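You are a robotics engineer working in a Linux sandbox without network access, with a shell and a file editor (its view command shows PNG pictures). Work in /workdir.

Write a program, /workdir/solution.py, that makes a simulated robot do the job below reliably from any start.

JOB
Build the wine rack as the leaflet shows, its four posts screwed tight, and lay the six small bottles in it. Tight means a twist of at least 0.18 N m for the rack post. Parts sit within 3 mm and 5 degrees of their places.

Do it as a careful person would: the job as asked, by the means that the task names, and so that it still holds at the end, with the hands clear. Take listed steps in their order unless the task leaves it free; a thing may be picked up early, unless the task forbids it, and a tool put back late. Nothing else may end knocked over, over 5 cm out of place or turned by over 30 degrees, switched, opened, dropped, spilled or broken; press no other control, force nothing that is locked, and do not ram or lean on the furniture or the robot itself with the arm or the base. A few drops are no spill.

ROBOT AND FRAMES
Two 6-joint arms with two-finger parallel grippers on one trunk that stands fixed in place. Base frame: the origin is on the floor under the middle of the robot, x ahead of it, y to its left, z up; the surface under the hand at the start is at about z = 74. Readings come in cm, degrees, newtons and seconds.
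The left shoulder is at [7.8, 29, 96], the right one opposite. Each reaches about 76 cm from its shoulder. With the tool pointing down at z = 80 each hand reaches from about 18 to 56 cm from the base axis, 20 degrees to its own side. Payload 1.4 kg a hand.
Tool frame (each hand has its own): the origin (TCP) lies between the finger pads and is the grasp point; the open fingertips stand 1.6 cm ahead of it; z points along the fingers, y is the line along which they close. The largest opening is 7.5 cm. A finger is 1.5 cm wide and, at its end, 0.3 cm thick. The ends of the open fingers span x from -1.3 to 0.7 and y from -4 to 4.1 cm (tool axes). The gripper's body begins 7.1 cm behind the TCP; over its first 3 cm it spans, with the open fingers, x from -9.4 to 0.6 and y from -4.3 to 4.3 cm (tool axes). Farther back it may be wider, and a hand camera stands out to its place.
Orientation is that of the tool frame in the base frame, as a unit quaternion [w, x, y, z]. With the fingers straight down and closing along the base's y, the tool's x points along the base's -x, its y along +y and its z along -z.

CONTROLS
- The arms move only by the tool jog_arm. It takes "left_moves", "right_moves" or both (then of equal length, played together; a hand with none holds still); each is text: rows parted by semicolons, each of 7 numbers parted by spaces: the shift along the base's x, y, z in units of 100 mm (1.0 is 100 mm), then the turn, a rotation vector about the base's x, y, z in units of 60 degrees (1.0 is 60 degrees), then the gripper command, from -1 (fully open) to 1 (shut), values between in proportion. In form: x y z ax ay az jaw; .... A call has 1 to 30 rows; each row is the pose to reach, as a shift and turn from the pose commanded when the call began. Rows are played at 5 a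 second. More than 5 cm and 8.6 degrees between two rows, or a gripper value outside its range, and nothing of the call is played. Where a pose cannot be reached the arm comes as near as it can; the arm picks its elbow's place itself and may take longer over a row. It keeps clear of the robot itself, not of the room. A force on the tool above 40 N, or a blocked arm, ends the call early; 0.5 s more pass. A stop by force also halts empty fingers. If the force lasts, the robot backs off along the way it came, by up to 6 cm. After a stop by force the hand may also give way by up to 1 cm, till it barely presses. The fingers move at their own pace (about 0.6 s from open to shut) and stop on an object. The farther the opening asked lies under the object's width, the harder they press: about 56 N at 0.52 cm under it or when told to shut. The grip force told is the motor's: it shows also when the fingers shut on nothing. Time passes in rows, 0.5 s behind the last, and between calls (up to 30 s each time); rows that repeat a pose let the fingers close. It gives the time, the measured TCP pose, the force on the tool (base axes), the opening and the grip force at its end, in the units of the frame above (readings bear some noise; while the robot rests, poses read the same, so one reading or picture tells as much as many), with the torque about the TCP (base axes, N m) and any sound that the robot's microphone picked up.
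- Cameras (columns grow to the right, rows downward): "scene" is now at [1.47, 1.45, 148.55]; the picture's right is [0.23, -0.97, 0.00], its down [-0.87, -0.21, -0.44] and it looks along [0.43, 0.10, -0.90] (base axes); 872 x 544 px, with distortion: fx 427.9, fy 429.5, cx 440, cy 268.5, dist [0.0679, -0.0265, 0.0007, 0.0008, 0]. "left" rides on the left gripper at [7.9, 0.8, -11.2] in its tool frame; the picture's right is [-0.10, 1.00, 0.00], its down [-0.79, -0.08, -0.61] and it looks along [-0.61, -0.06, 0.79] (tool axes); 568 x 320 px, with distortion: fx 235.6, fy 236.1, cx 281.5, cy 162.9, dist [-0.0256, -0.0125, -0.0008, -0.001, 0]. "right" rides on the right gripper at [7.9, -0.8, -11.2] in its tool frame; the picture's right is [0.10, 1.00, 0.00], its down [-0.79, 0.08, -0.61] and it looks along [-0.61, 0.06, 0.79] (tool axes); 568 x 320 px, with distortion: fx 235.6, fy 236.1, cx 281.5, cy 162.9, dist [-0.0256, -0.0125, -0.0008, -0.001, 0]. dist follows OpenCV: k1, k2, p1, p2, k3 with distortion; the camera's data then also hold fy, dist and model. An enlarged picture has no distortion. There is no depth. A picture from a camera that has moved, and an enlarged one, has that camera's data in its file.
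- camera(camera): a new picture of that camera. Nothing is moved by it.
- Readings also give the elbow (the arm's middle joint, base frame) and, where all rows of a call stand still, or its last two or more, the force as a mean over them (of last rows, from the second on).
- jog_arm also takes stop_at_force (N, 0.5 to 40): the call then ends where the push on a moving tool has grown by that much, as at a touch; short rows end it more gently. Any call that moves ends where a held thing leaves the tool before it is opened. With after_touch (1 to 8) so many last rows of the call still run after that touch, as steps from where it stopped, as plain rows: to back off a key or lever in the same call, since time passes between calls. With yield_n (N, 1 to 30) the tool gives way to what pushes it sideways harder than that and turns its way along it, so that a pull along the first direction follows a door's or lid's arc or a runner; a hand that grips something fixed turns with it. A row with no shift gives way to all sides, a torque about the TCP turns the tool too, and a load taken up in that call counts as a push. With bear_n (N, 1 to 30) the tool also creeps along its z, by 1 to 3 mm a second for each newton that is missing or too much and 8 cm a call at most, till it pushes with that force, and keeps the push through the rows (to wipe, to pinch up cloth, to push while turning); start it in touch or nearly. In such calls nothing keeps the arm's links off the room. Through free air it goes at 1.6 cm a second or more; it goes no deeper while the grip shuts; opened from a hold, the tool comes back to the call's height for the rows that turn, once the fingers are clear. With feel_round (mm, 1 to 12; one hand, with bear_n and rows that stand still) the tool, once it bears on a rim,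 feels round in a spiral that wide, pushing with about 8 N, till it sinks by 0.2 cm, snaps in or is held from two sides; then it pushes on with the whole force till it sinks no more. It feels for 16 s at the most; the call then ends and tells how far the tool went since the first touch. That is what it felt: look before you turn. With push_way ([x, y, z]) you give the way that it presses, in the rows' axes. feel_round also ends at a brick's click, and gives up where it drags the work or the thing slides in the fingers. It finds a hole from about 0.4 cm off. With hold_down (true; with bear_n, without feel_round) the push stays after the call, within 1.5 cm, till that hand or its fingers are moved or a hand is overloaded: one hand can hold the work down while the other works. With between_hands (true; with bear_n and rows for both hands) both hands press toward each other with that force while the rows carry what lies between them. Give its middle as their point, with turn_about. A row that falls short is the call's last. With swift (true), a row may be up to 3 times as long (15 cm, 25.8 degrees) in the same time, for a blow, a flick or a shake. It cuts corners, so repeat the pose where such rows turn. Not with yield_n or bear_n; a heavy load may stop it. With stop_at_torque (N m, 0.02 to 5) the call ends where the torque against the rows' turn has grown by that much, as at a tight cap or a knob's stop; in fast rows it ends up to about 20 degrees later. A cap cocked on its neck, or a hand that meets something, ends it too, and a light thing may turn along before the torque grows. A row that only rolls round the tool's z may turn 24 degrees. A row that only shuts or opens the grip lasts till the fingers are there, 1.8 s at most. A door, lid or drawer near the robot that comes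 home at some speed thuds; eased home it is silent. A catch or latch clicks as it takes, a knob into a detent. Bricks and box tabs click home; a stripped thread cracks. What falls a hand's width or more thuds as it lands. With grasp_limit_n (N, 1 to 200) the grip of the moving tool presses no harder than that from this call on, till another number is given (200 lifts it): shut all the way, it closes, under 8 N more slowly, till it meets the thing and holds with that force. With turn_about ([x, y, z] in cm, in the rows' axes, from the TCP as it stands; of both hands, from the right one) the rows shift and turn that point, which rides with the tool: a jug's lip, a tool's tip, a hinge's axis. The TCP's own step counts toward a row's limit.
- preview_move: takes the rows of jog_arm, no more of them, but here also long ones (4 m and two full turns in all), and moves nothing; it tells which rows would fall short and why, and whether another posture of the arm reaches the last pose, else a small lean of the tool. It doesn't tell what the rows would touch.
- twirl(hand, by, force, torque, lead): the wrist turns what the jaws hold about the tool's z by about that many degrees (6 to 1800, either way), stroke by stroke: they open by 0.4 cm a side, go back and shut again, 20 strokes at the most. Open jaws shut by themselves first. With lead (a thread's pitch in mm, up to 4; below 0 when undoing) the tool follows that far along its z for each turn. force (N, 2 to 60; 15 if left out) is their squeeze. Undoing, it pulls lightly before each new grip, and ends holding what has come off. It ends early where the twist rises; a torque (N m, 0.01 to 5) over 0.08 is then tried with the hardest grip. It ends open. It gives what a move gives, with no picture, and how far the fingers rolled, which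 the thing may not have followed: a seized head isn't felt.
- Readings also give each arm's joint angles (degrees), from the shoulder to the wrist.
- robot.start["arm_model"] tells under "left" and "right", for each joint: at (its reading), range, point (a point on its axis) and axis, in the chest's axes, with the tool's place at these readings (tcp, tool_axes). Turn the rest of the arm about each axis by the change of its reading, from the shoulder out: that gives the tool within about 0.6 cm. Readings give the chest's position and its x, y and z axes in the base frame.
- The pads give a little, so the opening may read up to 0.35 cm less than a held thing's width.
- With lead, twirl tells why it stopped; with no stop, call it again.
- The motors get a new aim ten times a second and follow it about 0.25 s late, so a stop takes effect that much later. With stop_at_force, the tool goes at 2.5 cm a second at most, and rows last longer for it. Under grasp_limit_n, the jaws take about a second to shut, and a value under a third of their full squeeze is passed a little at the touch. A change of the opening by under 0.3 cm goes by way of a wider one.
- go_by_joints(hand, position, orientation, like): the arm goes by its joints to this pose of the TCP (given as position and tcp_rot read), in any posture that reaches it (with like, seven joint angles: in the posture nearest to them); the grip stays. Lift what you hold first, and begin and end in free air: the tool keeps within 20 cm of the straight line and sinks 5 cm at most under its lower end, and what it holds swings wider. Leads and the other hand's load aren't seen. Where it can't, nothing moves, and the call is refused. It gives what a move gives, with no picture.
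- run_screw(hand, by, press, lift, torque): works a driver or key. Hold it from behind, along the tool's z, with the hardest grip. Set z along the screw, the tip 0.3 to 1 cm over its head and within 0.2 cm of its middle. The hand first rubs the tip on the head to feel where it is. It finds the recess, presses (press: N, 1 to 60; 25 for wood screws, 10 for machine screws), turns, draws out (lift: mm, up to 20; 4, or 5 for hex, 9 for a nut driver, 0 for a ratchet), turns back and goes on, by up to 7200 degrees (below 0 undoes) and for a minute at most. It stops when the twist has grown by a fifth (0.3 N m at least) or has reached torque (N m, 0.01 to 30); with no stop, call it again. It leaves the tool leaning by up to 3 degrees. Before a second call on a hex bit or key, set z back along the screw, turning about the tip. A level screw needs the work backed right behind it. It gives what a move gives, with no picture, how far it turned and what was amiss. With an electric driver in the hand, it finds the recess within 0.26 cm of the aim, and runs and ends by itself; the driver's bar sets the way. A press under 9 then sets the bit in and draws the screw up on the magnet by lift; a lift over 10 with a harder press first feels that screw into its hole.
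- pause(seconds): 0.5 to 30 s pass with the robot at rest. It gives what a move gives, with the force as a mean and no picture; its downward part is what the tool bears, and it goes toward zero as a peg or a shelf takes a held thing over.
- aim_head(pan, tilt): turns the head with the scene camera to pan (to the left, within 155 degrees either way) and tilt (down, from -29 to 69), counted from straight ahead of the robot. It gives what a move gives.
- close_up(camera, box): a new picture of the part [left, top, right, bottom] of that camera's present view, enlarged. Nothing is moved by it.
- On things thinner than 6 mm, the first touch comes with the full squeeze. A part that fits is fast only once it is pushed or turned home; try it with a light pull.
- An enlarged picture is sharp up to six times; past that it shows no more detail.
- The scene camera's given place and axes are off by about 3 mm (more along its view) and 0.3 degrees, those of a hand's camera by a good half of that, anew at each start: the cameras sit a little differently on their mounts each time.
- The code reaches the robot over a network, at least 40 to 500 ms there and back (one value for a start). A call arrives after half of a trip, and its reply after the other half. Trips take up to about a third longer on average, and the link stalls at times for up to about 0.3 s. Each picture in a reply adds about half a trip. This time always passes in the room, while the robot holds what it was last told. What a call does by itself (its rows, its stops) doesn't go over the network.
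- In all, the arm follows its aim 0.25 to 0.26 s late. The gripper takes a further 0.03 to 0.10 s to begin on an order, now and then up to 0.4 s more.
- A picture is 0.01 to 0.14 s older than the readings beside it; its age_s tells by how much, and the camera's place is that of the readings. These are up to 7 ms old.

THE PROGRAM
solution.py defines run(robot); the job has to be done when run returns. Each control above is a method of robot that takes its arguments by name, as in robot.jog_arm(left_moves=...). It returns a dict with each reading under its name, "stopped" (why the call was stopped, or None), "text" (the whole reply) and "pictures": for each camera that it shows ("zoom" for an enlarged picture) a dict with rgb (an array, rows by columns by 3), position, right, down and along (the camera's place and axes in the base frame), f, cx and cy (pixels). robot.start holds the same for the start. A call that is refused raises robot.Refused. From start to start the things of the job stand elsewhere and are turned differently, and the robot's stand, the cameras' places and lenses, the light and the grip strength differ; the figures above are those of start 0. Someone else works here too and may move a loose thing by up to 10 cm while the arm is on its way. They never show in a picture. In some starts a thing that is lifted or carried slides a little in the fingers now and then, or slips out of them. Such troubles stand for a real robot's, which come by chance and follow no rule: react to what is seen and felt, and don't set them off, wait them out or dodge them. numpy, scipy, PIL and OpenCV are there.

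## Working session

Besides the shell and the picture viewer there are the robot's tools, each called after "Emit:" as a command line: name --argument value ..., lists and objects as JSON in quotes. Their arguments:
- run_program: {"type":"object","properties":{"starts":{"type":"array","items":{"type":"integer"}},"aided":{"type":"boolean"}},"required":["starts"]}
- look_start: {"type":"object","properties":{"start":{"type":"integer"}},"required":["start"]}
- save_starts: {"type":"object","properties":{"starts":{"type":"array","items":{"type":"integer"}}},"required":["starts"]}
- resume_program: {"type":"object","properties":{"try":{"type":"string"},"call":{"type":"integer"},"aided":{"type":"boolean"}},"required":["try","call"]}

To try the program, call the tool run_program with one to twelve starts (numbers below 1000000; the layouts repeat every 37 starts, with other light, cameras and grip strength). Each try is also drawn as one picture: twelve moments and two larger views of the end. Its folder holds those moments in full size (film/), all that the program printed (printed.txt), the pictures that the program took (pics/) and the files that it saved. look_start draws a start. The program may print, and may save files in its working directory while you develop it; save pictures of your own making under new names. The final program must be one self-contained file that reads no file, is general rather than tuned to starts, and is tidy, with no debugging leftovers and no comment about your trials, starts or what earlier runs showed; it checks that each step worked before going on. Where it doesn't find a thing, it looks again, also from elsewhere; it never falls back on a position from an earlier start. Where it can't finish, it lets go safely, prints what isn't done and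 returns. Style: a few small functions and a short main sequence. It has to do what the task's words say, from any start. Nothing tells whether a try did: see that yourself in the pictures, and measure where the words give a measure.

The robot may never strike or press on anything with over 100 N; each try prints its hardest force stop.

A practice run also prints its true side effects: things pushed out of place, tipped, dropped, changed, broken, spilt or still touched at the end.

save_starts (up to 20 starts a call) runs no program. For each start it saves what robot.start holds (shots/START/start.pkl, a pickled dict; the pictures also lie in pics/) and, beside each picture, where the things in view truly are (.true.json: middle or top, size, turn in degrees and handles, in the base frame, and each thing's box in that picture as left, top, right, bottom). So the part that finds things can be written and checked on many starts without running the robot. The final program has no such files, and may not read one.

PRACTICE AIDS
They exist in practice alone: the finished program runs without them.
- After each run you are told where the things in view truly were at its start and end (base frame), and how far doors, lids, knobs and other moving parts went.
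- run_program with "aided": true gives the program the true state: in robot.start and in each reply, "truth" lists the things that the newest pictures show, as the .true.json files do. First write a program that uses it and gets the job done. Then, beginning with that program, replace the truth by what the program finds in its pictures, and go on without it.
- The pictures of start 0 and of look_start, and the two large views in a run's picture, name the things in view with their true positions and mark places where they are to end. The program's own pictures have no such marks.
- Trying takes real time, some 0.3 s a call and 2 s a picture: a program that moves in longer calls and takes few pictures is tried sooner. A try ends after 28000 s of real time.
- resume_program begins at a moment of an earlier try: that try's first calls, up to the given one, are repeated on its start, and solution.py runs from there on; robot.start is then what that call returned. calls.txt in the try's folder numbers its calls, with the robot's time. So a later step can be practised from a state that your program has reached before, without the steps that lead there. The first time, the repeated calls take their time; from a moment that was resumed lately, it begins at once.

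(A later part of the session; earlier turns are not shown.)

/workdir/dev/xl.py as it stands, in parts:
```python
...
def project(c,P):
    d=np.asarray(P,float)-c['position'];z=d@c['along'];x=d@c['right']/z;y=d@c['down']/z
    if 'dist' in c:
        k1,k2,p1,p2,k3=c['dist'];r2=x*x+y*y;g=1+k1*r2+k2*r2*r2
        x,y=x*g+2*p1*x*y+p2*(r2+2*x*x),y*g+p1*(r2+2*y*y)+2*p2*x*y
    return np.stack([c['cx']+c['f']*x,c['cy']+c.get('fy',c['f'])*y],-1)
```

```bash
cd /workdir; cat dev/vis.py; cat dev/layouts.py
```

```text
import cv2,numpy as np
from scipy import ndimage
from kin import *
def T_(p=(0,0,0),R=np.eye(3)):
    T=np.eye(4);T[:3,:3]=R;T[:3,3]=p;return T
def apply(T,P): return P@T[:3,:3].T+T[:3,3]
inv=np.linalg.inv
def unit(v): return v/np.linalg.norm(v,axis=-1,keepdims=True)
def along(poly,step):
    P,D=[],[]
    for a,b in zip(poly[:-1],poly[1:]):
        a,b=np.array(a,float),np.array(b,float);n=max(1,round(np.linalg.norm(b-a)/step))
        P+=[a+(b-a)*(k+.5)/n for k in range(n)];D+=[unit(b-a)]*n
    return np.array(P),np.array(D)
def ring(c,r,n):
    a=(np.arange(n)+.5)*2*np.pi/n;o=np.zeros(n)
    return np.c_[np.cos(a),np.sin(a),o]*r+c,np.c_[-np.sin(a),np.cos(a),o]
class Section:
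    def __init__(s,poly,pad=8,res=.04):
        poly=np.array(poly,float);s.lo=poly.min(0)-pad;s.res=res
        n=((poly.max(0)+pad-s.lo)/res).astype(int);m=np.zeros(n[::-1],np.uint8)
        cv2.fillPoly(m,[np.round((poly-s.lo)/res).astype(np.int32)],1)
        s.d=((ndimage.distance_transform_edt(1-m)-ndimage.distance_transform_edt(m))*res+res/2).astype(np.float32)
    def __call__(s,a,b):
        i=np.clip(((b-s.lo[1])/s.res+.5).astype(int),0,s.d.shape[0]-1);j=np.clip(((a-s.lo[0])/s.res+.5).astype(int),0,s.d.shape[1]-1)
        return s.d[i,j]
class Prism:
    def __init__(s,top,width,holes=(),step=.5):
        top=[(-x,z) for x,z in top[::-1]]+list(top)[1:] if top[0][0]==0 else [(-x,z) for x,z in top[::-1]]+list(top)
        poly=[(top[0][0],0)]+top+[(top[-1][0],0)];s.w=w=width/2;s.sec=Section(poly)
        E=[along([(x,y,z) for x,z in poly+poly[:1]],step) for y in(-w,w)]
        for a,b,c in zip(np.roll(poly,1,0),np.array(poly),np.roll(poly,-1,0)):
            if unit(b-a)@unit(c-b)<.8: E.append(along([(b[0],-w,b[1]),(b[0],w,b[1])],step*.7))
        E+=[ring((x,0,z),HOLE,16) for x in holes for z in(top[0][1],0)]
        s.P,s.D=map(np.vstack,zip(*E))
    def dist(s,P):
        a,b=s.sec(P[...,0],P[...,2]),np.abs(P[...,1])-s.w
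        return np.where((a>0)&(b>0),np.hypot(a,b),np.maximum(a,b))
    def edges(s,eye): return s.P,s.D
class Lathe:
    def __init__(s,side,rings,at=(0,0,0),step=.4):
        s.at=np.array(at,float);s.sec=Section([(-r,z) for r,z in side[::-1]]+list(side))
        s.S,s.G=along(side,step)
        s.P,s.D=map(np.vstack,zip(*[ring((0,0,z),r,max(10,int(6.3*r/step))) for r,z in rings]))
    def dist(s,P):
        P=P-s.at;return s.sec(np.hypot(P[...,0],P[...,1]),P[...,2])
    def edges(s,eye):
        e=eye-s.at;ok=s.G[:,1]>.3;(r,z),(dr,dz)=s.S[ok].T,s.G[ok].T
        c=(r+dr/dz*(e[2]-z))/np.hypot(*e[:2]);ok=np.abs(c)<.97
        r,z,dr,dz=(np.tile(v[ok],2) for v in(r,z,dr,dz));a=np.arccos(c[ok]);a=np.arctan2(e[1],e[0])+np.r_[a,-a]
        P=np.c_[r*np.cos(a),r*np.sin(a),z];D=np.c_[dr*np.cos(a),dr*np.sin(a),dz]
        return np.vstack([P,s.P])+s.at,np.vstack([D,s.D])
class Slab:
    def __init__(s,a,b,h,r):
        s.half=np.array([a,b,h/2])-r;s.r=r;s.mid=np.array([0,0,h/2]);x,y=a-r,b-r
        s.P,s.D=map(np.vstack,zip(*[along([(x,y,z),(-x,y,z),(-x,-y,z),(x,-y,z),(x,y,z)],.7) for z in(r,h-r)]))
        s.out=np.sign(s.P-s.mid)*(np.abs(np.abs(s.P-s.mid)-s.half)<1e-6)
    def dist(s,P):
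        q=np.abs(P-s.mid)-s.half;return np.linalg.norm(np.maximum(q,0),axis=-1)+np.minimum(q.max(-1),0)-s.r
    def edges(s,eye):
        n=unit(np.cross(s.D,eye-s.P));n*=np.sign((n*s.out).sum(1))[:,None];ok=(n*s.out>=0).all(1)
        return (s.P+s.r*n)[ok],s.D[ok]
HOLE=.465
def rail(top,half,axis):
    r=np.hypot(half,axis-top);a=np.linspace(-1,1,9)*np.arcsin(half/r);arc=np.c_[r*np.sin(a),axis-r*np.cos(a)]
    return [Prism([tuple(p) for p in [*arc[4:],*(arc+[7.5,0])]]+[(11.5,top),(11.5,END),(15,END)],2,(-13.5,13.5))]
END=1.6
STUDS=[(x,y) for x in(-13.5,13.5) for y in(-5.5,5.5)]
SHAPES={'base':[Slab(15.5,7.8,1.5,.2)]+[Lathe([(.38,1.5),(.38,2.7),(.4,2.7),(.4,3.9),(.275,4.2)],[(.275,4.2)],(x,y,0),.3) for x,y in STUDS],
 'bottle rail':rail(2.8,2.31,4.0),'neck rail':rail(3.7,1.32,4.0),'tie':[Prism([(7,1.2)],2.4,(-5.5,5.5))],
 'post':[Lathe([(1.285,0),(1.285,7),(.4,7),(.4,9.6),(.2,10.1)],[(1.285,0),(1.285,7),(.2,10.1)])],
 'bottle':[Lathe([(2.5,0),(2.5,10.3),(2.3,11.3),(1.7,12.2),(1.2,12.9),(1.22,13),(1.22,18.5)],[(2.5,0.1),(1.22,13),(1.22,18.5)],step=.6)]}
class Thing:
    def __init__(s,kind,T): s.kind=kind;s.T=T;s.shape=SHAPES[kind]
    def dist(s,P):
        P=apply(inv(s.T),P);return np.min([p.dist(P) for p in s.shape],0)
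    def edges(s,eye,others=()):
        P,D=map(np.vstack,zip(*[p.edges(apply(inv(s.T),eye)) for p in s.shape]))
        P,D=apply(s.T,P),D@s.T[:3,:3].T
        ray=P[:,None]+unit(eye-P)[:,None]*np.geomspace(.25,22,26)[:,None]
        ok=s.dist(ray).min(1)>-.045
        for o in others:
            if o is not s: ok&=o.dist(ray).min(1)>0
        return P[ok],D[ok]
class Pic:
    def __init__(s,d):
        s.T=T_(d['position'],Ro.from_matrix(np.c_[d['right'],d['down'],d['along']]).as_matrix())
        s.f=d['f'];s.c=np.array([d['cx'],d['cy']]);rgb=d['rgb']
        if 'dist' in d:
            K=np.array([[s.f,0,s.c[0]],[0,d['fy'],s.c[1]],[0,0,1]]);K2=K.copy();K2[1,1]=s.f
            m=cv2.initUndistortRectifyMap(K,d['dist'],None,K2,rgb.shape[1::-1],cv2.CV_32FC1);rgb=cv2.remap(rgb,*m,cv2.INTER_CUBIC,borderMode=cv2.BORDER_REPLICATE)
        s.rgb=rgb;s.size=np.array(rgb.shape[1::-1])
        s.lab=cv2.GaussianBlur(cv2.cvtColor(rgb.astype(np.float32)/255,cv2.COLOR_RGB2Lab),(0,0),.8)
    def px(s,P):
        C=apply(inv(s.T),P);return C[...,:2]/np.maximum(C[...,2:],1e-3)*s.f+s.c+OFF
    def inside(s,u,m=3): return ((u>m)&(u<s.size-1-m)).all(-1)
    def normals(s,P,D):
        u=s.px(P);t=unit(s.px(P+D*.01)-u+1e-9);return u,np.c_[-t[:,1],t[:,0]]
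    def jac(s,P,n):
        C=apply(inv(s.T),P);g=np.c_[n,-(n*C[:,:2]).sum(1)/C[:,2]]*s.f/C[:,2:]
        return g@s.T[:3,:3].T
    def profile(s,u,n,reach):
        k=np.arange(-reach-1,reach+1.01,.5);t=np.c_[n[:,1],-n[:,0]]
        v=[]
        for o in(-1.2,0,1.2):
            m=(u[:,None]+n[:,None]*k[:,None]+o*t[:,None]).astype(np.float32);v.append(cv2.remap(s.lab,m[...,0],m[...,1],cv2.INTER_LINEAR,borderMode=cv2.BORDER_REPLICATE))
        m=sum(v)/3;g=np.linalg.norm(m[:,4:]-m[:,:-4],axis=2)/2-.5*np.linalg.norm(v[2]-v[0],axis=2)[:,2:-2]/2.4
        return k[2:-2],g
    def find(s,u,n,sig):
        k,g=s.profile(u,n,int(np.ceil(2.5*np.max(sig)))+1)
        a,b,c=g[:,:-2],g[:,1:-1],g[:,2:];pk=(b>a)&(b>=c)&(b>.8)
        w=np.where(pk,np.minimum(b,5)*np.exp(-.5*(k[1:-1]/np.reshape(sig,(-1,1)))**2),0);j=w.argmax(1);i=np.arange(len(u))
        a,b,c=a[i,j],b[i,j],c[i,j]
        return k[1:-1][j]+.25*(a-c)/np.minimum(a-2*b+c,-1e-6)*(w[i,j]>0),np.where(w[i,j]>0,np.minimum(b/3,1),0)
OFF=0.
BINS=12
def chamfer(pic):
    if not hasattr(pic,'dt'):
        gx,gy=(cv2.Sobel(pic.lab,cv2.CV_32F,*k)/8 for k in((1,0),(0,1)))
        a,b,c=(gx*gx).sum(2),(gy*gy).sum(2),(gx*gy).sum(2)
        th=.5*np.arctan2(2*c,a-b);m=np.sqrt(np.sqrt((a-b)**2+4*c*c))
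        e=cv2.Canny((m*np.cos(th)*100).astype(np.int16),(m*np.sin(th)*100).astype(np.int16),120,220,L2gradient=True)>0
        pic.e=e;k=th*BINS/np.pi
        pic.dt=np.stack([cv2.distanceTransform((~(e&(np.abs((k-i+BINS/2)%BINS-BINS/2)<1.1))).astype(np.uint8),cv2.DIST_L2,3) for i in range(BINS)])
    return pic.dt
def search(pic,things,centre,sig,rng=np.random.default_rng(0),N=4000):
    P,D=map(np.vstack,zip(*[t.edges(pic.T[:3,3],things) for t in things]));u,n=pic.normals(P,D);ok=pic.inside(u,-20)
    P,n=P[ok],n[ok];k=rng.permutation(len(P))[:250];P,n=P[k],n[k]
    b=np.round(np.arctan2(n[:,1],n[:,0])*BINS/np.pi).astype(int)%BINS;dt=chamfer(pic)
    sig=np.array(sig)*[1,1,1,*[np.pi/180]*3];X=rng.normal(size=(N,6))*sig
    for it,w in enumerate((10,7,5,3.5,2.5,2)):
        Q=np.einsum('kij,nj->kni',rot(X[:,3:]),P-centre)+(centre+X[:,:3])[:,None]
        u=pic.px(Q);ok=pic.inside(u);u=np.clip(u+.5,0,pic.size-1).astype(int)
        sc=np.where(ok,1/(1+(dt[b,u[...,1],u[...,0]]/w)**2),.3).mean(1)-.002*((X/sig)**2).sum(1)
        top=X[np.argsort(-sc)[:40>>it//2]]
        X=np.vstack([top,top[rng.integers(len(top),size=1200)]+rng.normal(size=(1200,6))*sig*w/35*rng.uniform(.2,1,(1200,1))])
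    return twist(top[0],centre),sc.max()
def hand_mask(pic,Th):
    pts=np.array([(x,y*s,z) for s in(1,-1) for x,y,z in[(0,3.6,1.7),(0,4.2,1.7),(.8,3.6,-7),(-9.5,3.6,-7),(.8,7.5,-7),(-9.5,7.5,-7)]])
    m=np.zeros(pic.size[::-1],np.uint8)
    for p in (pts[:6],pts[6:],np.array([(x,y,z) for x in(1,-9.5) for y in(-6,6) for z in(-6.8,-10.5)])):
        cv2.fillConvexPoly(m,cv2.convexHull(pic.px(apply(Th,p)).astype(np.int32)),1)
    pic.mask=cv2.dilate(m,np.ones((7,7),np.uint8))

def draw(pic,things,k=1,col=(0,255,0)):
    im=cv2.resize(pic.rgb[...,::-1],None,fx=k,fy=k,interpolation=cv2.INTER_CUBIC)
    for t in things:
        P,D=t.edges(pic.T[:3,3],things);u=pic.px(P);u=u[pic.inside(u)]
        for p in (u+.5)*k-.5: cv2.circle(im,tuple(np.round(p*8).astype(int)),8,col,-1,cv2.LINE_AA,3)
    return im
def twist(x,c): 
    R=rot(x[3:]);return T_(c+x[:3]-R@c,R)
def adjust(pics,things,free,sigs=(8,5,3,2,1.5,1.2,1.2)):
    """free: list of (members, centre, sigma6 or cov); members are pics or things that move together"""
    n=6*len(free);L=np.zeros((n,n));X=np.zeros(n)
    for k,(m,c,s) in enumerate(free):
        s=np.array(s,float)
        L[6*k:6*k+6,6*k:6*k+6]=np.diag(1/(s*[1,1,1,*[np.pi/180]*3])**2) if s.ndim==1 else inv(s)
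    for sig in sigs:
        Js,ds,ws,ids=[],[],[],[]
        for p in pics:
            for ti,t in enumerate(things):
                P,D=t.edges(p.T[:3,3],things);u,nn=p.normals(P,D);ok=p.inside(u)
                if hasattr(p,'mask'): ok[ok]&=p.mask[u[ok,1].astype(int),u[ok,0].astype(int)]==0
                if not ok.any(): continue
                P,u,nn=P[ok],u[ok],nn[ok];d,w=p.find(u,nn,sig);g=p.jac(P,nn)
                Js.append(np.hstack([((t in m)-(p in m))*np.c_[g,np.cross(P-c,g)] for m,c,s in free]));ds.append(d);ws.append(w);ids+=[ti]*len(d)
        J,d,w=np.vstack(Js),np.hstack(ds),np.hstack(ws);x=np.zeros(n)
        for it in range(6):
            r=d-J@x;ww=w/(1+(r/(sig*(.8 if it<2 else .4)))**2)**2/1.
            H=J.T@(J*ww[:,None])+L;x=np.linalg.solve(H,J.T@(ww*d)-L@X)
        X+=x
        for k,(m,c,s) in enumerate(free):
            for o in m: o.T=twist(x[6*k:6*k+6],c)@o.T
    ids=np.array(ids);r=d-J@x;good=(w>0)&(np.abs(r)<1.2)
    return [(round(good[ids==i].mean(),2),int((ids==i).sum())) if (ids==i).any() else (0,0) for i in range(len(things))],X,inv(H),np.sqrt(np.mean(r[good]**2))
KIND={'slate base':'base','cross tie':'tie','rack post':'post','small merlot bottle':'bottle','neck rail':'neck rail','bottle rail':'bottle rail'}
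def from_truth(T):
    out=[]
    for t in T:
        k=KIND[t['name']];R=rz(t['yaw'])
        if t['tilt']>45: continue
        out.append(Thing(k,T_([*t['centre'][:2],t['foot_top_z'][0]],R)))
    return out
import json,glob,numpy as np,cv2
def things(s):
    T={}
    for c in ['scene','left','right']:
        for t in json.load(open(f'/workdir/shots/{s}/pics/000_{c}.true.json'))['things']:
            T[(t['name'],tuple(t['centre']))]=t
    return list(T.values())
def draw(T,title,sc=3):
    W,H=int(160*sc),int(85*sc)
    im=np.full((H,W,3),255,np.uint8)
    P=lambda x,y:(int((80-y)*sc),int((85-x)*sc))
    for x in range(0,85,10): cv2.line(im,P(x,80),P(x,-80),(230,230,230))
    for y in range(-80,81,10): cv2.line(im,P(0,y),P(85,y),(230,230,230))
    for sy in (30,-30):
        cv2.circle(im,P(6,sy),4,(0,0,0),-1)
        cv2.circle(im,P(6,sy),int(55*sc),(200,200,255),1)
    col={'slate base':(90,90,90),'neck rail':(40,40,120),'bottle rail':(40,160,220),'cross tie':(120,40,120),'rack post':(0,120,255),'small merlot bottle':(0,110,0)}
    for t in T:
        x,y,z=t['centre'];a=np.radians(t['yaw']);c=col.get(t['name'],(255,0,0))
        u=np.array([np.cos(a),np.sin(a)]);v=np.array([-u[1],u[0]])
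        sx,sy,sz=t['size']
        if 'bottle' in t['name'] and 'rail' not in t['name'] or 'post' in t['name']:
            if t['tilt']<45: cv2.circle(im,P(x,y),int(sx/2*sc),c,-1);continue
            sx,sy=sx,sz; 
        pts=[P(*(np.array([x,y])+i*u*sx/2+j*v*sy/2)) for i,j in((1,1),(1,-1),(-1,-1),(-1,1))]
        cv2.fillPoly(im,[np.array(pts)],c)
        if t['tilt']>2: cv2.putText(im,str(t['tilt']),P(x,y),0,0.4,(0,0,255))
    cv2.putText(im,title,(5,15),0,0.5,(0,0,0))
    cv2.rectangle(im,(0,0),(W-1,H-1),(0,0,0))
    return im
if __name__=='__main__':
    ims=[draw(things(s),str(s)) for s in range(37) if s!=29]
    for k in range(3):
        g=ims[k*12:k*12+12]
        cv2.imwrite(f'lay{k}.png',np.vstack([np.hstack(g[i*3:i*3+3]) for i in range(4)]))
    for s in range(37):
        if s==29: continue
        T=things(s)
        print(s,[(t['centre'],t['yaw']) for t in T if t['name']=='slate base'],[(t['name'][:9],t['tilt']) for t in T if t['tilt']>0], set(t['name'] for t in T)-{'slate base','neck rail','bottle rail','cross tie','rack post','small merlot bottle'})
```

View /workdir/start0/pics/000_scene.png

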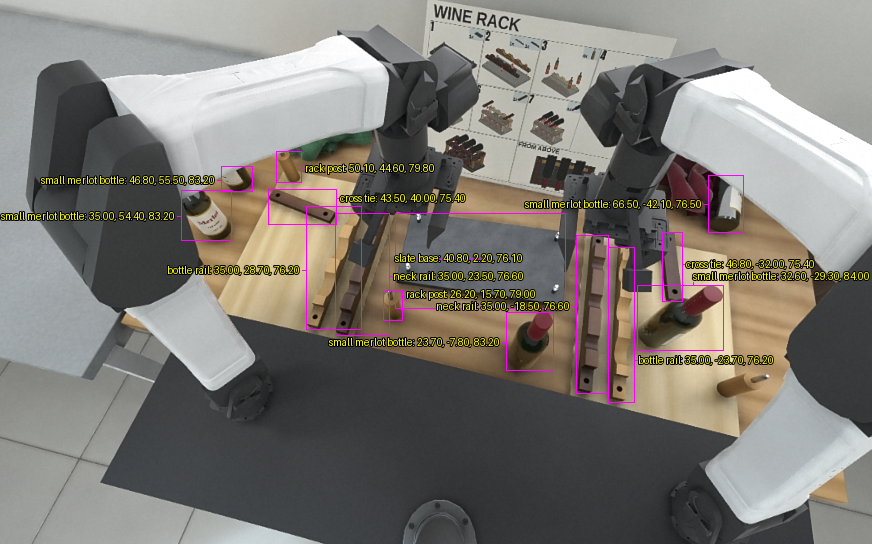

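View /workdir/dev/lay0.png

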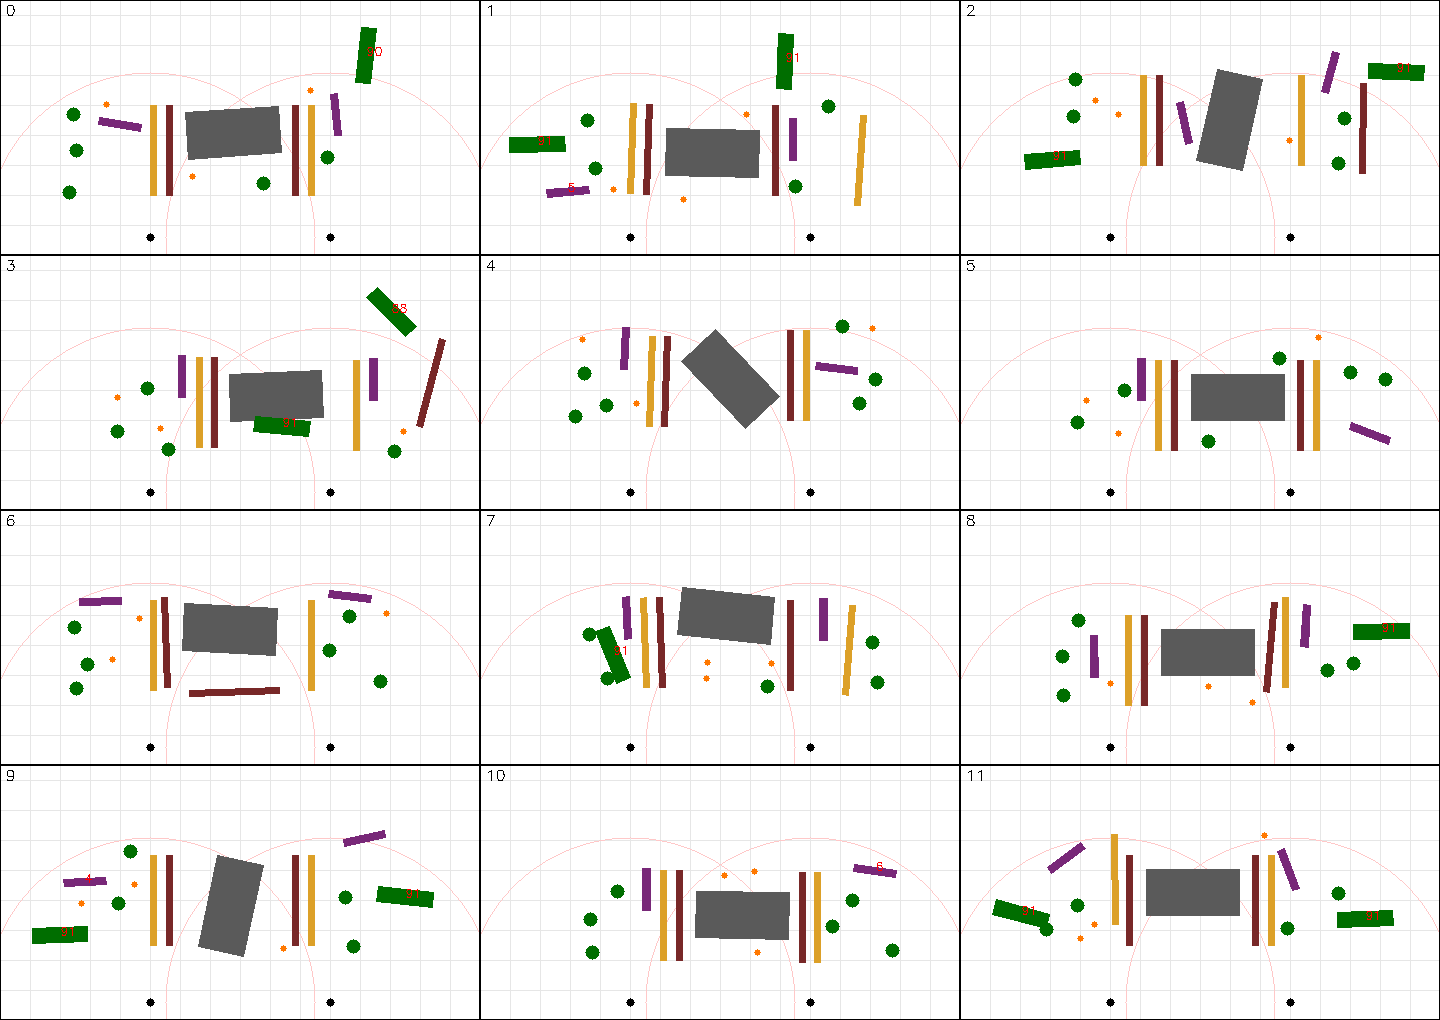

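View /workdir/dev/lay1.png

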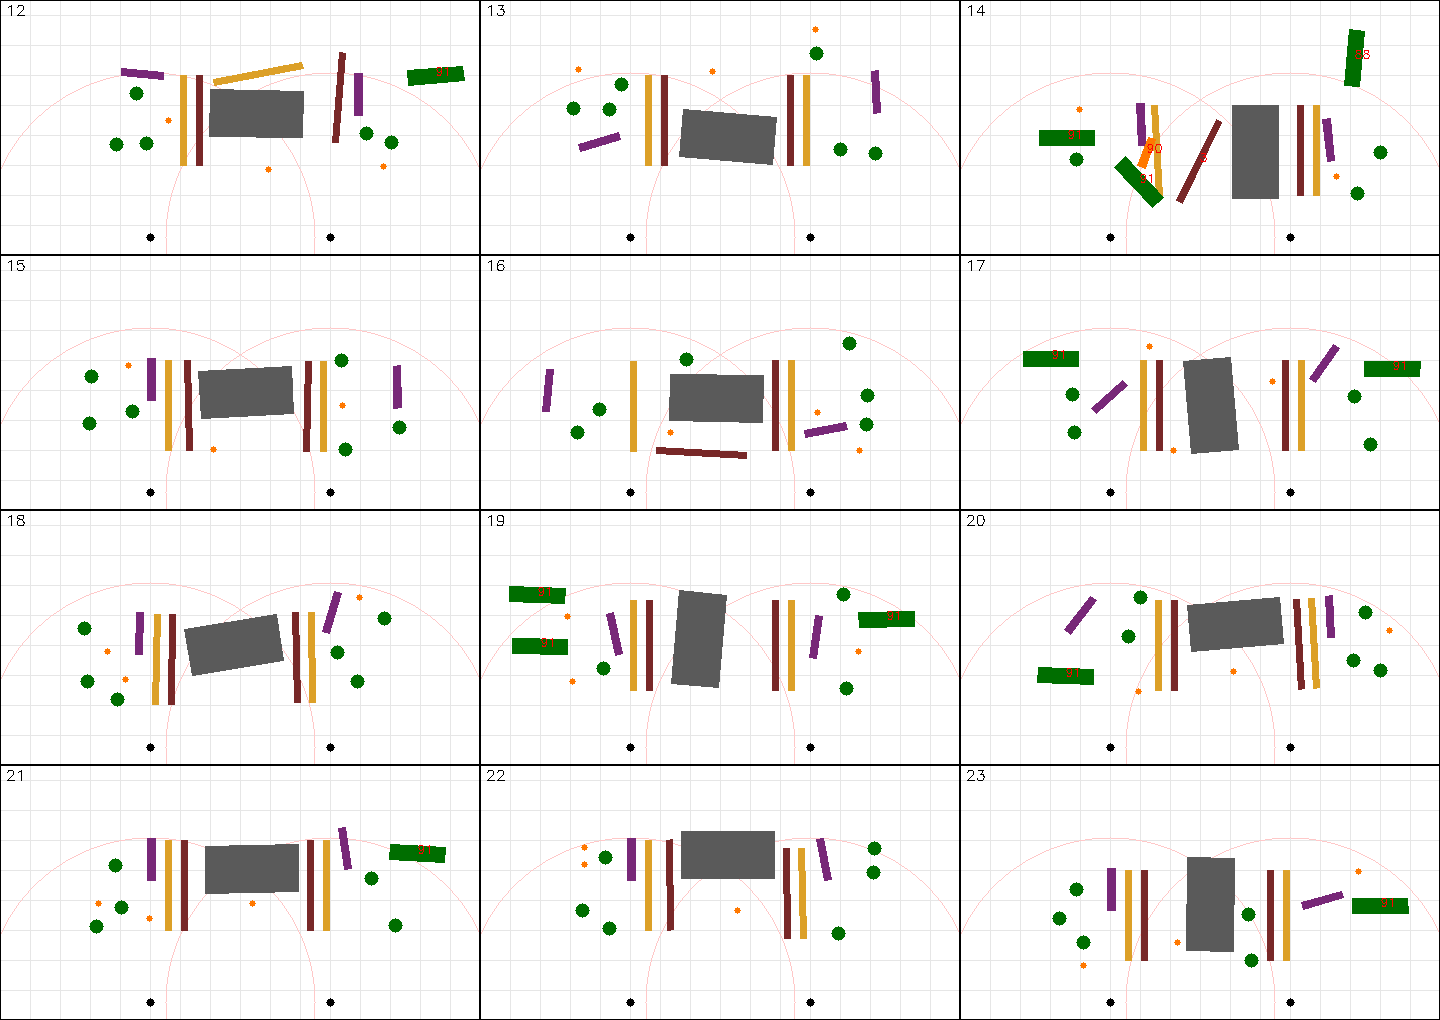

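View /workdir/dev/lay2.png

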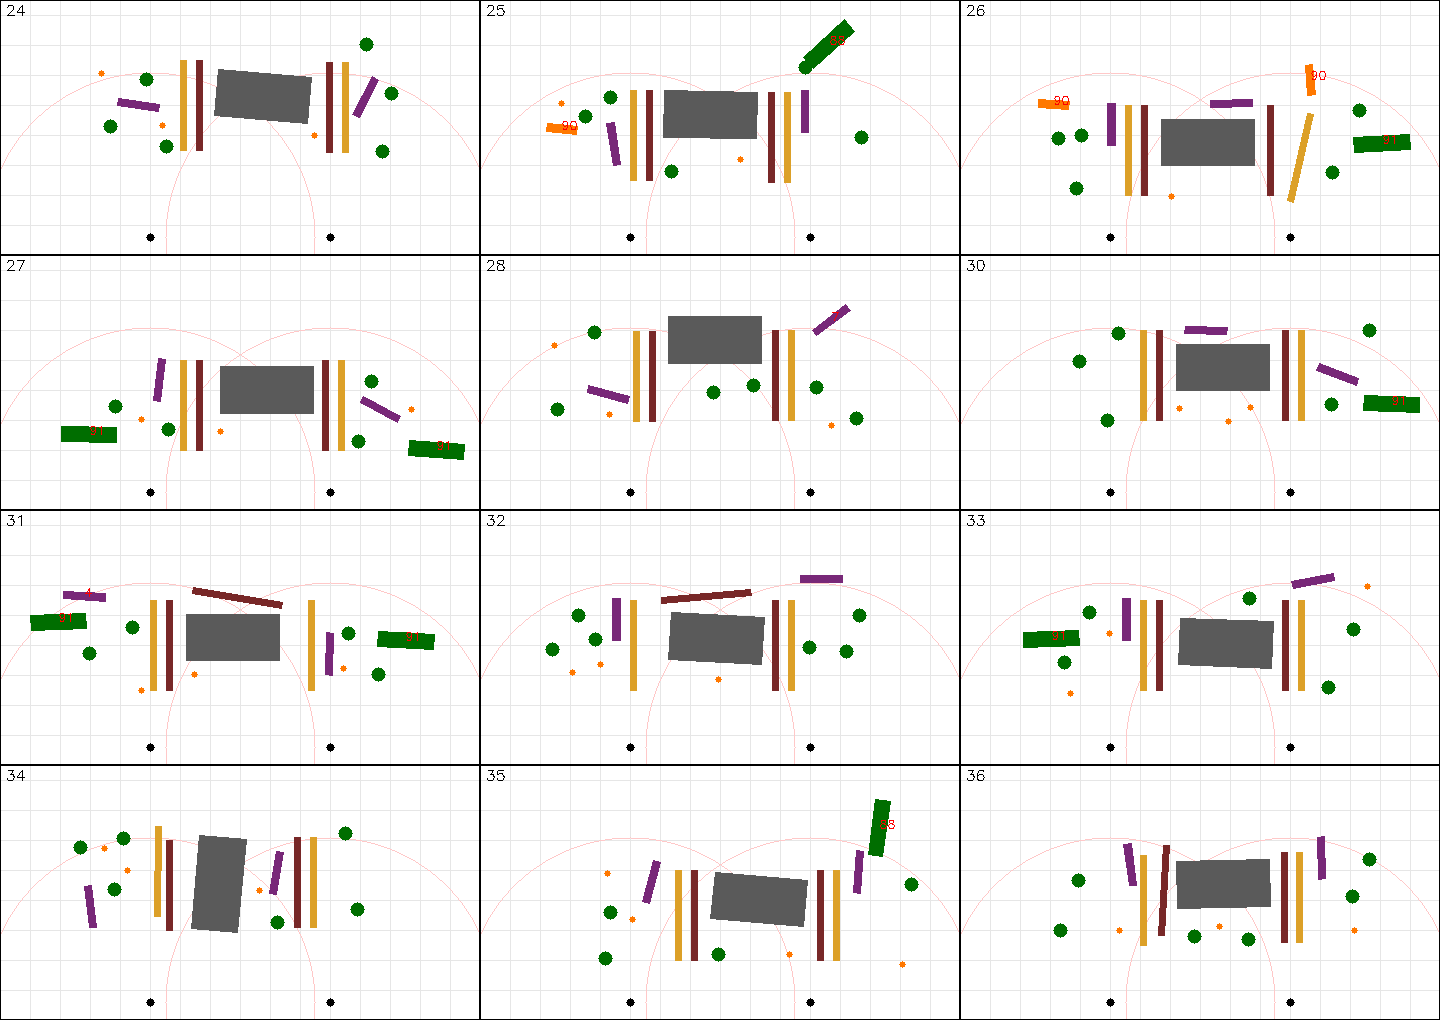

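```bash
cd /workdir; rm -f dev/geo.pkl; ls runs runs/*/ | head -80; cat dev/t4.py dev/t5.py dev/t6.py; cat shots/0/pics/000_scene.true.json | head -60; df -h /workdir
```

```text
runs:
002_start1
004_start1
005_start1
006_start5
007_start5
008_start5
009_start5
009_start6
010_start6

runs/002_start1/:
pics

runs/004_start1/:
film
film.png
pics
printed.txt
solution.py

runs/005_start1/:
calls.txt
film
film.png
pics
printed.txt
solution.py

runs/006_start5/:
calls.txt
film
film.png
log.pkl
pics
printed.txt
solution.py

runs/007_start5/:
calls.txt
film
film.png
pics
printed.txt
solution.py

runs/008_start5/:
calls.txt
film
film.png
log.pkl
pics
printed.txt
solution.py

runs/009_start5/:
calls.txt
film
film.png
pics
printed.txt
solution.py

runs/009_start6/:
calls.txt
film
film.png
pics
printed.txt
solution.py

runs/010_start6/:
calls.txt
film
film.png
pics
printed.txt
solution.py
from vis import *
import vis,pickle,json
L=pickle.load(open('../runs/008_start5/log.pkl','rb'));L6=pickle.load(open('../runs/006_start5/log.pkl','rb'))
SHAPES['slab']=[Slab(15.5,7.8,1.5,.2)];SHAPES['studs']=[Lathe([(.38,1.5),(.38,2.7),(.4,2.7),(.4,3.9),(.29,4.2)],[(.29,4.2)],(x,y,0),.3) for x,y in STUDS]
th=from_truth(L[0]['truth']);b=th.pop(0);slab,studs=Thing('slab',b.T.copy()),Thing('studs',b.T.copy());th=[slab,studs]+th
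pics=[Pic(e['pic']) for e in L[1:8]+L6[1:4]]
adjust(pics,th[1:],[(pics,pics[0].T[:3,3].copy(),[.4,.4,.5,.4,.4,.4])],sigs=(16,12,8,5,3,2))
groups=[pics]
for LL,idx in [(L,(8,9,10)),(L,(11,12))]+[(L6,(i,i-1)) for i in (5,7,9,15,17,19,21,23,27)]:
    ps=[Pic(LL[i]['pic']) for i in idx];Th=T_(*pose(LL[idx[0]]['r'],'right'))
    for p in ps: hand_mask(p,Th)
    G,sc=search(ps[0],th,Th[:3,3],[.6,.6,.6,3,3,3])
    for p in ps:p.T=inv(G)@p.T
    r=adjust(ps,th,[(ps,Th[:3,3],[1,1,1,3,3,3])],sigs=(4,2,1.5));groups.append(ps)
allp=sum(groups,[])
r=adjust(allp,th,[(g,g[0].T[:3,3].copy(),[.5,.5,.5,1,1,1]) for g in groups]+[([t],t.T[:3,3].copy(),[.05,.05,.001,.001,.001,.3]) for t in th[2:]],sigs=(2,1.5,1.2))
print(r[0],r[3])
pickle.dump((groups,th),open('geo.pkl','wb'))
from vis import *
import vis,pickle
groups,th=pickle.load(open('geo.pkl','rb'));allp=sum(groups,[])
def cost(kind,shape):
    tot=[];
    for t in th:
        if t.kind!=kind: continue
        t.shape=shape
        for p in allp:
            P,D=t.edges(p.T[:3,3],[o for o in th if o.kind not in('slab','studs') and np.linalg.norm(o.T[:3,3]-t.T[:3,3])<25]);u,n=p.normals(P,D);ok=p.inside(u)
            if hasattr(p,'mask'): ok[ok]&=p.mask[u[ok,1].astype(int),u[ok,0].astype(int)]==0
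            if ok.any():
                d,w=p.find(u[ok],n[ok],2.5);tot+=list((w>0)*np.exp(-d*d/2/.8**2))
    return round(float(np.mean(tot)),3)
for h in (1.4,1.5,1.6):
    print(h,[cost('slab',[Slab(15.5,7.8,h,r)]) for r in (.05,.1,.15,.2,.3,.4)])
for e in (1.5,1.55,1.6,1.65):
    vis.END=e;print('end',e,cost('neck rail',rail(3.7,1.32,3.9)),cost('bottle rail',rail(2.8,2.31,3.9)))
vis.END=1.6
for ax in (3.9,3.95,4,4.1): print('axis',ax,cost('neck rail',rail(3.7,1.32,max(ax,3.701))),cost('bottle rail',rail(2.8,2.31,ax)))
for t,rt,zc in [(4.1,.29,3.8),(4.2,.29,3.9),(4.2,.27,3.9),(4.2,.31,3.9),(4.2,.29,4.0),(4.3,.29,4.)]:
    print('stud',t,rt,zc,cost('studs',[Lathe([(.38,1.5),(.38,2.7),(.4,2.7),(.4,zc),(rt,t)],[(rt,t)],(x,y,0),.3) for x,y in STUDS]))
for H in (6.8,6.9,7,7.1,7.2): print('post',H,[cost('post',[Lathe([(1.285,0),(1.285,H),(.38,H),(.38,T-.5),(.2,T)],[(1.285,0),(1.285,H),(.2,T)])]) for T in (10,10.1,10.2)])
from vis import *
import pickle
groups,th=pickle.load(open('geo.pkl','rb'))
L=pickle.load(open('../runs/008_start5/log.pkl','rb'))
dq=np.array([.9,-2.15,3.05,-3.6,1.35,1.])
def pieces(w):
    out=[]
    for s in(1,-1):
        y=w/2
        out.append([(x,s*(y+t),z) for x,t,z in[(.7,0,1.6),(-.8,0,1.6),(.7,.3,1.6),(-.8,.3,1.6),(.7,0,-2.5),(-3.6,0,-2.5),(.7,1.1,-2.5),(-3.6,1.1,-2.5)]])
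        out.append([(x,s*(y+t),z) for x,t,z in[(.7,0,-2.5),(-3.6,0,-2.5),(.7,1.1,-2.5),(-3.6,1.1,-2.5),(.7,0,-6),(-7,0,-6),(.7,3,-6),(-9.4,3,-6),(.7,3,-7.1),(-9.4,3,-7.1)]])
    box=lambda a,b,c:[(x,y,z) for x in a for y in b for z in c]
    out.append(box((.6,-9.4),(-4.3,4.3),(-7.1,-10.1)))
    out.append([(-4.4+3*np.cos(a),3*np.sin(a),z) for a in np.arange(12)*np.pi/6 for z in(-10,-19)])
    out.append(box((7.2,10.4),(-2.2,.6),(-10.7,-13.9)))
    return [np.array(p,float) for p in out]
ims=[]
for i in (14,16,17,18,13,11):
    e=L[i];p=Pic(e['pic']);Th=T_(*pose(e['r'],'right'))
    if e['cam']=='scene':
        p.T=groups[0][0].T;Th=T_(*fk('right',ik('right',*pose(e['r'],'right'))[0]+dq))
    k=872/p.size[0];im=cv2.resize(p.rgb[...,::-1],None,fx=k,fy=k);im=(255*(im/255.)**.7).astype(np.uint8)
    for P in pieces(e['r']['right_width'])[:7 if e['cam']=='scene' else 5]:
        cv2.polylines(im,[cv2.convexHull((p.px(apply(Th,P))*k).astype(np.int32))],True,(0,255,0),1)
    if e['cam']=='scene':
        q=ik('right',Th[:3,3],Th[:3,:3])[0];Y=rz(q[0]);w=apply(Th,-WT);Pm=Y@ry(q[1]+q[2]-90+q[3])
        for c,r in((w+Pm@[0,0,4],4),(w+Pm@[0,0,7],3),(w+Pm@[-7.4,0,0],4.5)):
            cv2.circle(im,tuple(p.px(c).astype(int)),int(r*p.f/apply(inv(p.T),c)[2]),(0,0,255))
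    ims.append(cv2.resize(im,(872,545 if e['cam']=='scene' else 490)))
cv2.imwrite('t.png',np.vstack([np.hstack(ims[i:i+2]) for i in (0,2,4)]))
{"time_s": 0.0, "things": [{"name": "slate base", "centre": [40.8, 2.2, 76.1], "size": [31.0, 15.6, 4.2], "yaw": -86.0, "tilt": 0, "foot_top_z": [74.0, 78.2], "box": [395, 213, 565, 308]}, {"name": "neck rail", "centre": [35.0, 23.5, 76.6], "size": [30.0, 2.0, 3.7], "yaw": 0.0, "tilt": 0, "foot_top_z": [74.8, 78.5], "box": [335, 213, 389, 335]}, {"name": "bottle rail", "centre": [35.0, 28.7, 76.2], "size": [30.0, 2.0, 2.8], "yaw": 0.0, "tilt": 0, "foot_top_z": [74.8, 77.6], "box": [306, 206, 361, 329]}, {"name": "cross tie", "centre": [43.5, 40.0, 75.4], "size": [14.0, 2.4, 1.2], "yaw": -100.0, "tilt": 0, "foot_top_z": [74.8, 76.0], "box": [268, 189, 336, 224]}, {"name": "small merlot bottle", "centre": [20.8, 56.7, 83.2], "size": [5.0, 5.0, 18.5], "yaw": -153.0, "tilt": 0, "foot_top_z": [74.0, 92.5]}, {"name": "small merlot bottle", "centre": [35.0, 54.4, 83.2], "size": [5.0, 5.0, 18.5], "yaw": -32.0, "tilt": 0, "foot_top_z": [74.0, 92.5], "box": [181, 190, 231, 240]}, {"name": "small merlot bottle", "centre": [46.8, 55.5, 83.2], "size": [5.0, 5.0, 18.5], "yaw": -107.0, "tilt": 0, "foot_top_z": [74.0, 92.5], "box": [221, 166, 252, 191]}, {"name": "neck rail", "centre": [35.0, -18.5, 76.6], "size": [30.0, 2.0, 3.7], "yaw": 0.0, "tilt": 0, "foot_top_z": [74.8, 78.5], "box": [576, 235, 608, 393]}, {"name": "bottle rail", "centre": [35.0, -23.7, 76.2], "size": [30.0, 2.0, 2.8], "yaw": 0.0, "tilt": 0, "foot_top_z": [74.8, 77.6], "box": [608, 247, 634, 402]}, {"name": "cross tie", "centre": [46.8, -32.0, 75.4], "size": [14.0, 2.4, 1.2], "yaw": 6.0, "tilt": 0, "foot_top_z": [74.8, 76.0], "box": [662, 232, 682, 301]}, {"name": "small merlot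 bottle", "centre": [23.7, -7.8, 83.2], "size": [5.0, 5.0, 18.5], "yaw": 61.0, "tilt": 0, "foot_top_z": [74.0, 92.5], "box": [506, 312, 553, 370]}, {"name": "small merlot bottle", "centre": [32.6, -29.3, 84.0], "size": [5.0, 5.0, 18.5], "yaw": -3.0, "tilt": 0, "foot_top_z": [74.8, 93.3], "box": [637, 285, 723, 350]}, {"name": "small merlot bottle", "centre": [66.5, -42.1, 76.5], "size": [5.0, 5.0, 18.5], "yaw": -96.0, "tilt": 90, "foot_top_z": [73.3, 79.8], "box": [708, 175, 743, 232]}, {"name": "rack post", "centre": [50.1, 44.6, 79.8], "size": [2.6, 2.6, 10.1], "yaw": -158.0, "tilt": 0, "foot_top_z": [74.8, 84.9], "box": [276, 151, 301, 182]}, {"name": "rack post", "centre": [26.2, 15.7, 79.0], "size": [2.6, 2.6, 10.1], "yaw": -132.0, "tilt": 0, "foot_top_z": [74.0, 84.1], "box": [383, 290, 402, 320]}, {"name": "rack post", "centre": [54.9, -23.6, 79.0], "size": [2.6, 2.6, 10.1], "yaw": -76.0, "tilt": 0, "foot_top_z": [74.0, 84.1]}]}Filesystem      Size  Used Avail Use% Mounted on
/dev/vda        252G  1.6G   80G   2% /
```

```bash
cd /workdir; python - <<'E'
import pickle,numpy as np
for s in (0,3,14,22,31):
    d=pickle.load(open(f'shots/{s}/start.pkl','rb'))
    print(s,d['chest position'],d['head pan, tilt'],d['left_joint angles'],d['left_width'])
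print(list(d))
L=pickle.load(open('runs/008_start5/log.pkl','rb'))
for e in L[:3]+L[8:11]:
    p=e['pic'];print(e['cam'],{k:(np.round(v,3).tolist() if k not in('rgb','model') else getattr(v,'shape',v)) for k,v in p.items()})
print(L[3]['r'])
E
cat runs/010_start6/calls.txt | head -8 | cut -c1-300; ls runs/008_start5/pics | head -5
```

```text
0 [0.01, -0.01, 96.0] [13.4, 63.6] [28.9, 11.4, 0.0, 96.6, 71.4, 90.8, 27.9] 7.5
3 [0.0, -0.01, 96.0] [-8.7, 68.3] [-13.6, 8.0, 0.0, 101.4, 72.8, 90.7, -12.6] 7.5
14 [0.0, 0.02, 95.99] [-10.5, 65.4] [50.5, 28.5, 0.0, 72.5, 77.7, 89.3, 49.5] 7.5
22 [0.0, -0.0, 96.01] [-0.7, 59.3] [-29.4, 6.7, 0.0, 102.9, 71.9, 89.9, -28.5] 7.51
31 [-0.01, -0.01, 96.0] [1.1, 62.4] [31.7, 16.8, 0.0, 89.9, 72.6, 89.2, 31.0] 7.51
['stopped', 'text', 't', 'left_position', 'left_tcp_rot', 'left_contact_force', 'left_torque', 'left_width', 'left_finger_force', 'left_joint angles', 'left_elbow', 'right_position', 'right_tcp_rot', 'right_contact_force', 'right_torque', 'right_width', 'right_finger_force', 'right_joint angles', 'right_elbow', 'chest position', 'chest axes', 'head pan, tilt', 'pictures', 'arm_model']
scene {'position': [2.05, -0.0, 148.94], 'right': [0.0, -1.0, 0.0], 'down': [-0.867, -0.0, -0.498], 'along': [0.498, 0.0, -0.867], 'f': 419.6, 'cx': 440.0, 'cy': 268.5, 'fy': 421.1, 'dist': [0.068, -0.026, 0.001, 0.001, 0.0], 'model': 'radial', 'age_s': 0.046, 'rgb': (544, 872, 3)}
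scene {'position': [2.05, -0.0, 148.94], 'right': [0.0, -1.0, 0.0], 'down': [-0.867, -0.0, -0.498], 'along': [0.498, 0.0, -0.867], 'f': 2511.6, 'cx': 376.7, 'cy': 96.9, 'age_s': 0.022, 'rgb': (545, 872, 3)}
scene {'position': [2.05, -0.0, 148.94], 'right': [0.0, -1.0, 0.0], 'down': [-0.867, -0.0, -0.498], 'along': [0.498, 0.0, -0.867], 'f': 2549.1, 'cx': -284.5, 'cy': 94.5, 'age_s': 0.022, 'rgb': (545, 872, 3)}
right {'position': [36.33, -19.86, 88.32], 'right': [-0.996, -0.083, -0.008], 'down': [-0.048, 0.488, 0.872], 'along': [-0.069, 0.869, -0.49], 'f': 235.6, 'cx': 281.5, 'cy': 162.9, 'fy': 236.1, 'dist': [-0.026, -0.012, -0.001, -0.001, 0.0], 'model': 'radial', 'age_s': 0.024, 'rgb': (320, 568, 3)}
right {'position': [36.33, -19.86, 88.32], 'right': [-0.996, -0.083, -0.008], 'down': [-0.048, 0.488, 0.872], 'along': [-0.069, 0.869, -0.49], 'f': 623.0, 'cx': 260.8, 'cy': 166.9, 'age_s': 0.047, 'rgb': (319, 568, 3)}
right {'position': [36.33, -19.86, 88.32], 'right': [-0.996, -0.083, -0.008], 'down': [-0.048, 0.488, 0.872], 'along': [-0.069, 0.869, -0.49], 'f': 458.3, 'cx': -140.3, 'cy': 324.6, 'age_s': 0.026, 'rgb': (319, 568, 3)}
{'stopped': None, 'text': 't: 5.4\nleft_position: [3.83, 53.74, 103.4]\nleft_tcp_rot: [-0.138, 0.716, -0.665, -0.162]\nleft_contact_force: [0.8, 2.8, 3.7]\nleft_torque: [-0.05, 0.07, -0.03]\nleft_width: 7.49\nleft_finger_force: 0.2\nleft_joint angles: [-94.5, -19.1, 0.0, 108.8, 65.7, 90.8, -0.5]\nleft_elbow: [6.52, 23.38, 120.99]\nright_position: [4.13, -53.63, 102.94]\nright_tcp_rot: [0.136, 0.725, 0.658, -0.154]\nright_contact_force: [0.4, -3.3, 4.1]\nright_torque: [0.15, 0.01, -0.07]\nright_width: 7.49\nright_finger_force: 0.0\nright_joint angles: [-94.2, -18.8, 0.0, 109.4, 65.7, 90.8, 1.2]\nright_elbow: [6.51, -23.51, 120.99]\nchest position: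 [0.0, 0.0, 95.99]\nchest axes: [[1.0, 0.0, 0.0], [0.0, 1.0, 0.0], [0.0, 0.0, 1.0]]\nhead pan, tilt: [0.0, 60.1]', 't': 5.4, 'left_position': [3.83, 53.74, 103.4], 'left_tcp_rot': [-0.138, 0.716, -0.665, -0.162], 'left_contact_force': [0.8, 2.8, 3.7], 'left_torque': [-0.05, 0.07, -0.03], 'left_width': 7.49, 'left_finger_force': 0.2, 'left_joint angles': [-94.5, -19.1, 0.0, 108.8, 65.7, 90.8, -0.5], 'left_elbow': [6.52, 23.38, 120.99], 'right_position': [4.13, -53.63, 102.94], 'right_tcp_rot': [0.136, 0.725, 0.658, -0.154], 'right_contact_force': [0.4, -3.3, 4.1], 'right_torque': [0.15, 0.01, -0.07], 'right_width': 7.49, 'right_finger_force': 0.0, 'right_joint angles': [-94.2, -18.8, 0.0, 109.4, 65.7, 90.8, 1.2], 'right_elbow': [6.51, -23.51, 120.99], 'chest position': [0.0, 0.0, 95.99], 'chest axes': [[1.0, 0.0, 0.0], [0.0, 1.0, 0.0], [0.0, 0.0, 1.0]], 'head pan, tilt': [0.0, 60.1], 'truth': [{'name': 'slate base', 'centre': [37.5, -12.5, 76.1], 'size': [31.0, 15.6, 4.2], 'yaw': -90.0, 'tilt': 0, 'foot_top_z': [74.0, 78.2]}, {'name': 'neck rail', 'centre': [35.0, 8.5, 76.6], 'size': [30.0, 2.0, 3.7], 'yaw': 0.0, 'tilt': 0, 'foot_top_z': [74.8, 78.5]}, {'name': 'bottle rail', 'centre': [35.0, 13.7, 76.2], 'size': [30.0, 2.0, 2.8], 'yaw': 0.0, 'tilt': 0, 'foot_top_z': [74.8, 77.6]}, {'name': 'cross tie', 'centre': [43.5, 19.5, 75.4], 'size': [14.0, 2.4, 1.2], 'yaw': 0.0, 'tilt': 0, 'foot_top_z': [74.8, 76.0]}, {'name': 'small merlot bottle', 'centre': [22.7, -2.8, 83.2], 'size': [5.0, 5.0, 18.5], 'yaw': -172.0, 'tilt': 0, 'foot_top_z': [74.0, 92.5]}, {'name': 'small merlot bottle', 'centre': [29.3, 40.8, 83.2], 'size': [5.0, 5.0, 18.5], 'yaw': -130.0, 'tilt': 0, 'foot_top_z': [74.0, 92.5]}, {'name': 'small merlot bottle', 'centre': [39.9, 25.1, 84.0], 'size': [5.0, 5.0, 18.5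], 'yaw': 109.0, 'tilt': 0, 'foot_top_z': [74.8, 93.3]}, {'name': 'neck rail', 'centre': [35.0, -33.5, 76.6], 'size': [30.0, 2.0, 3.7], 'yaw': 0.0, 'tilt': 0, 'foot_top_z': [74.8, 78.5]}, {'name': 'bottle rail', 'centre': [35.0, -38.7, 76.2], 'size': [30.0, 2.0, 2.8], 'yaw': 0.0, 'tilt': 0, 'foot_top_z': [74.8, 77.6]}, {'name': 'cross tie', 'centre': [25.5, -56.7, 75.4], 'size': [14.0, 2.4, 1.2], 'yaw': -111.0, 'tilt': 0, 'foot_top_z': [74.8, 76.0]}, {'name': 'small merlot bottle', 'centre': [43.6, -61.9, 83.2], 'size': [5.0, 5.0, 18.5], 'yaw': 21.0, 'tilt': 0, 'foot_top_z': [74.0, 92.5]}, {'name': 'small merlot bottle', 'centre': [50.5, -26.6, 83.2], 'size': [5.0, 5.0, 18.5], 'yaw': 72.0, 'tilt': 0, 'foot_top_z': [74.0, 92.5]}, {'name': 'small merlot bottle', 'centre': [45.9, -50.0, 84.0], 'size': [5.0, 5.0, 18.5], 'yaw': 26.0, 'tilt': 0, 'foot_top_z': [74.8, 93.3]}, {'name': 'rack post', 'centre': [36.6, 38.0, 79.0], 'size': [2.6, 2.6, 10.1], 'yaw': -100.0, 'tilt': 0, 'foot_top_z': [74.0, 84.1]}, {'name': 'rack post', 'centre': [25.6, 27.2, 79.8], 'size': [2.6, 2.6, 10.1], 'yaw': 172.0, 'tilt': 0, 'foot_top_z': [74.8, 84.9]}, {'name': 'rack post', 'centre': [57.4, -39.6, 79.0], 'size': [2.6, 2.6, 10.1], 'yaw': -112.0, 'tilt': 0, 'foot_top_z': [74.0, 84.1]}]}
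1 1.2 s jog_arm
2 4.2 s jog_arm
3 8.8 s jog_arm
4 9.6 s go_by_joints
5 10.3 s jog_arm
6 11.4 s pause
7 12.5 s pause
8 13.5 s pause
000_left.json
000_left.png
000_right.json
000_right.png
000_scene.json
```

```bash
cd /workdir/dev; python - <<'E'
import pickle,numpy as np,cv2
from xl import project
L=pickle.load(open('../runs/008_start5/log.pkl','rb'))
c=L[0]['pic'];im=cv2.resize(c['rgb'][...,::-1],None,fx=1.6,fy=1.6,interpolation=cv2.INTER_CUBIC)
for x in range(10,91,10):
  for y in range(-80,81,10):
    u=project(c,[x,y,74])*1.6;cv2.circle(im,tuple(u.astype(int)),2,(0,0,255),-1)
    if y%40==0: cv2.putText(im,f'{x},{y}',tuple(u.astype(int)),0,.35,(255,0,0))
cv2.imwrite('t.png',im)
E
```

```text
(no output)
```

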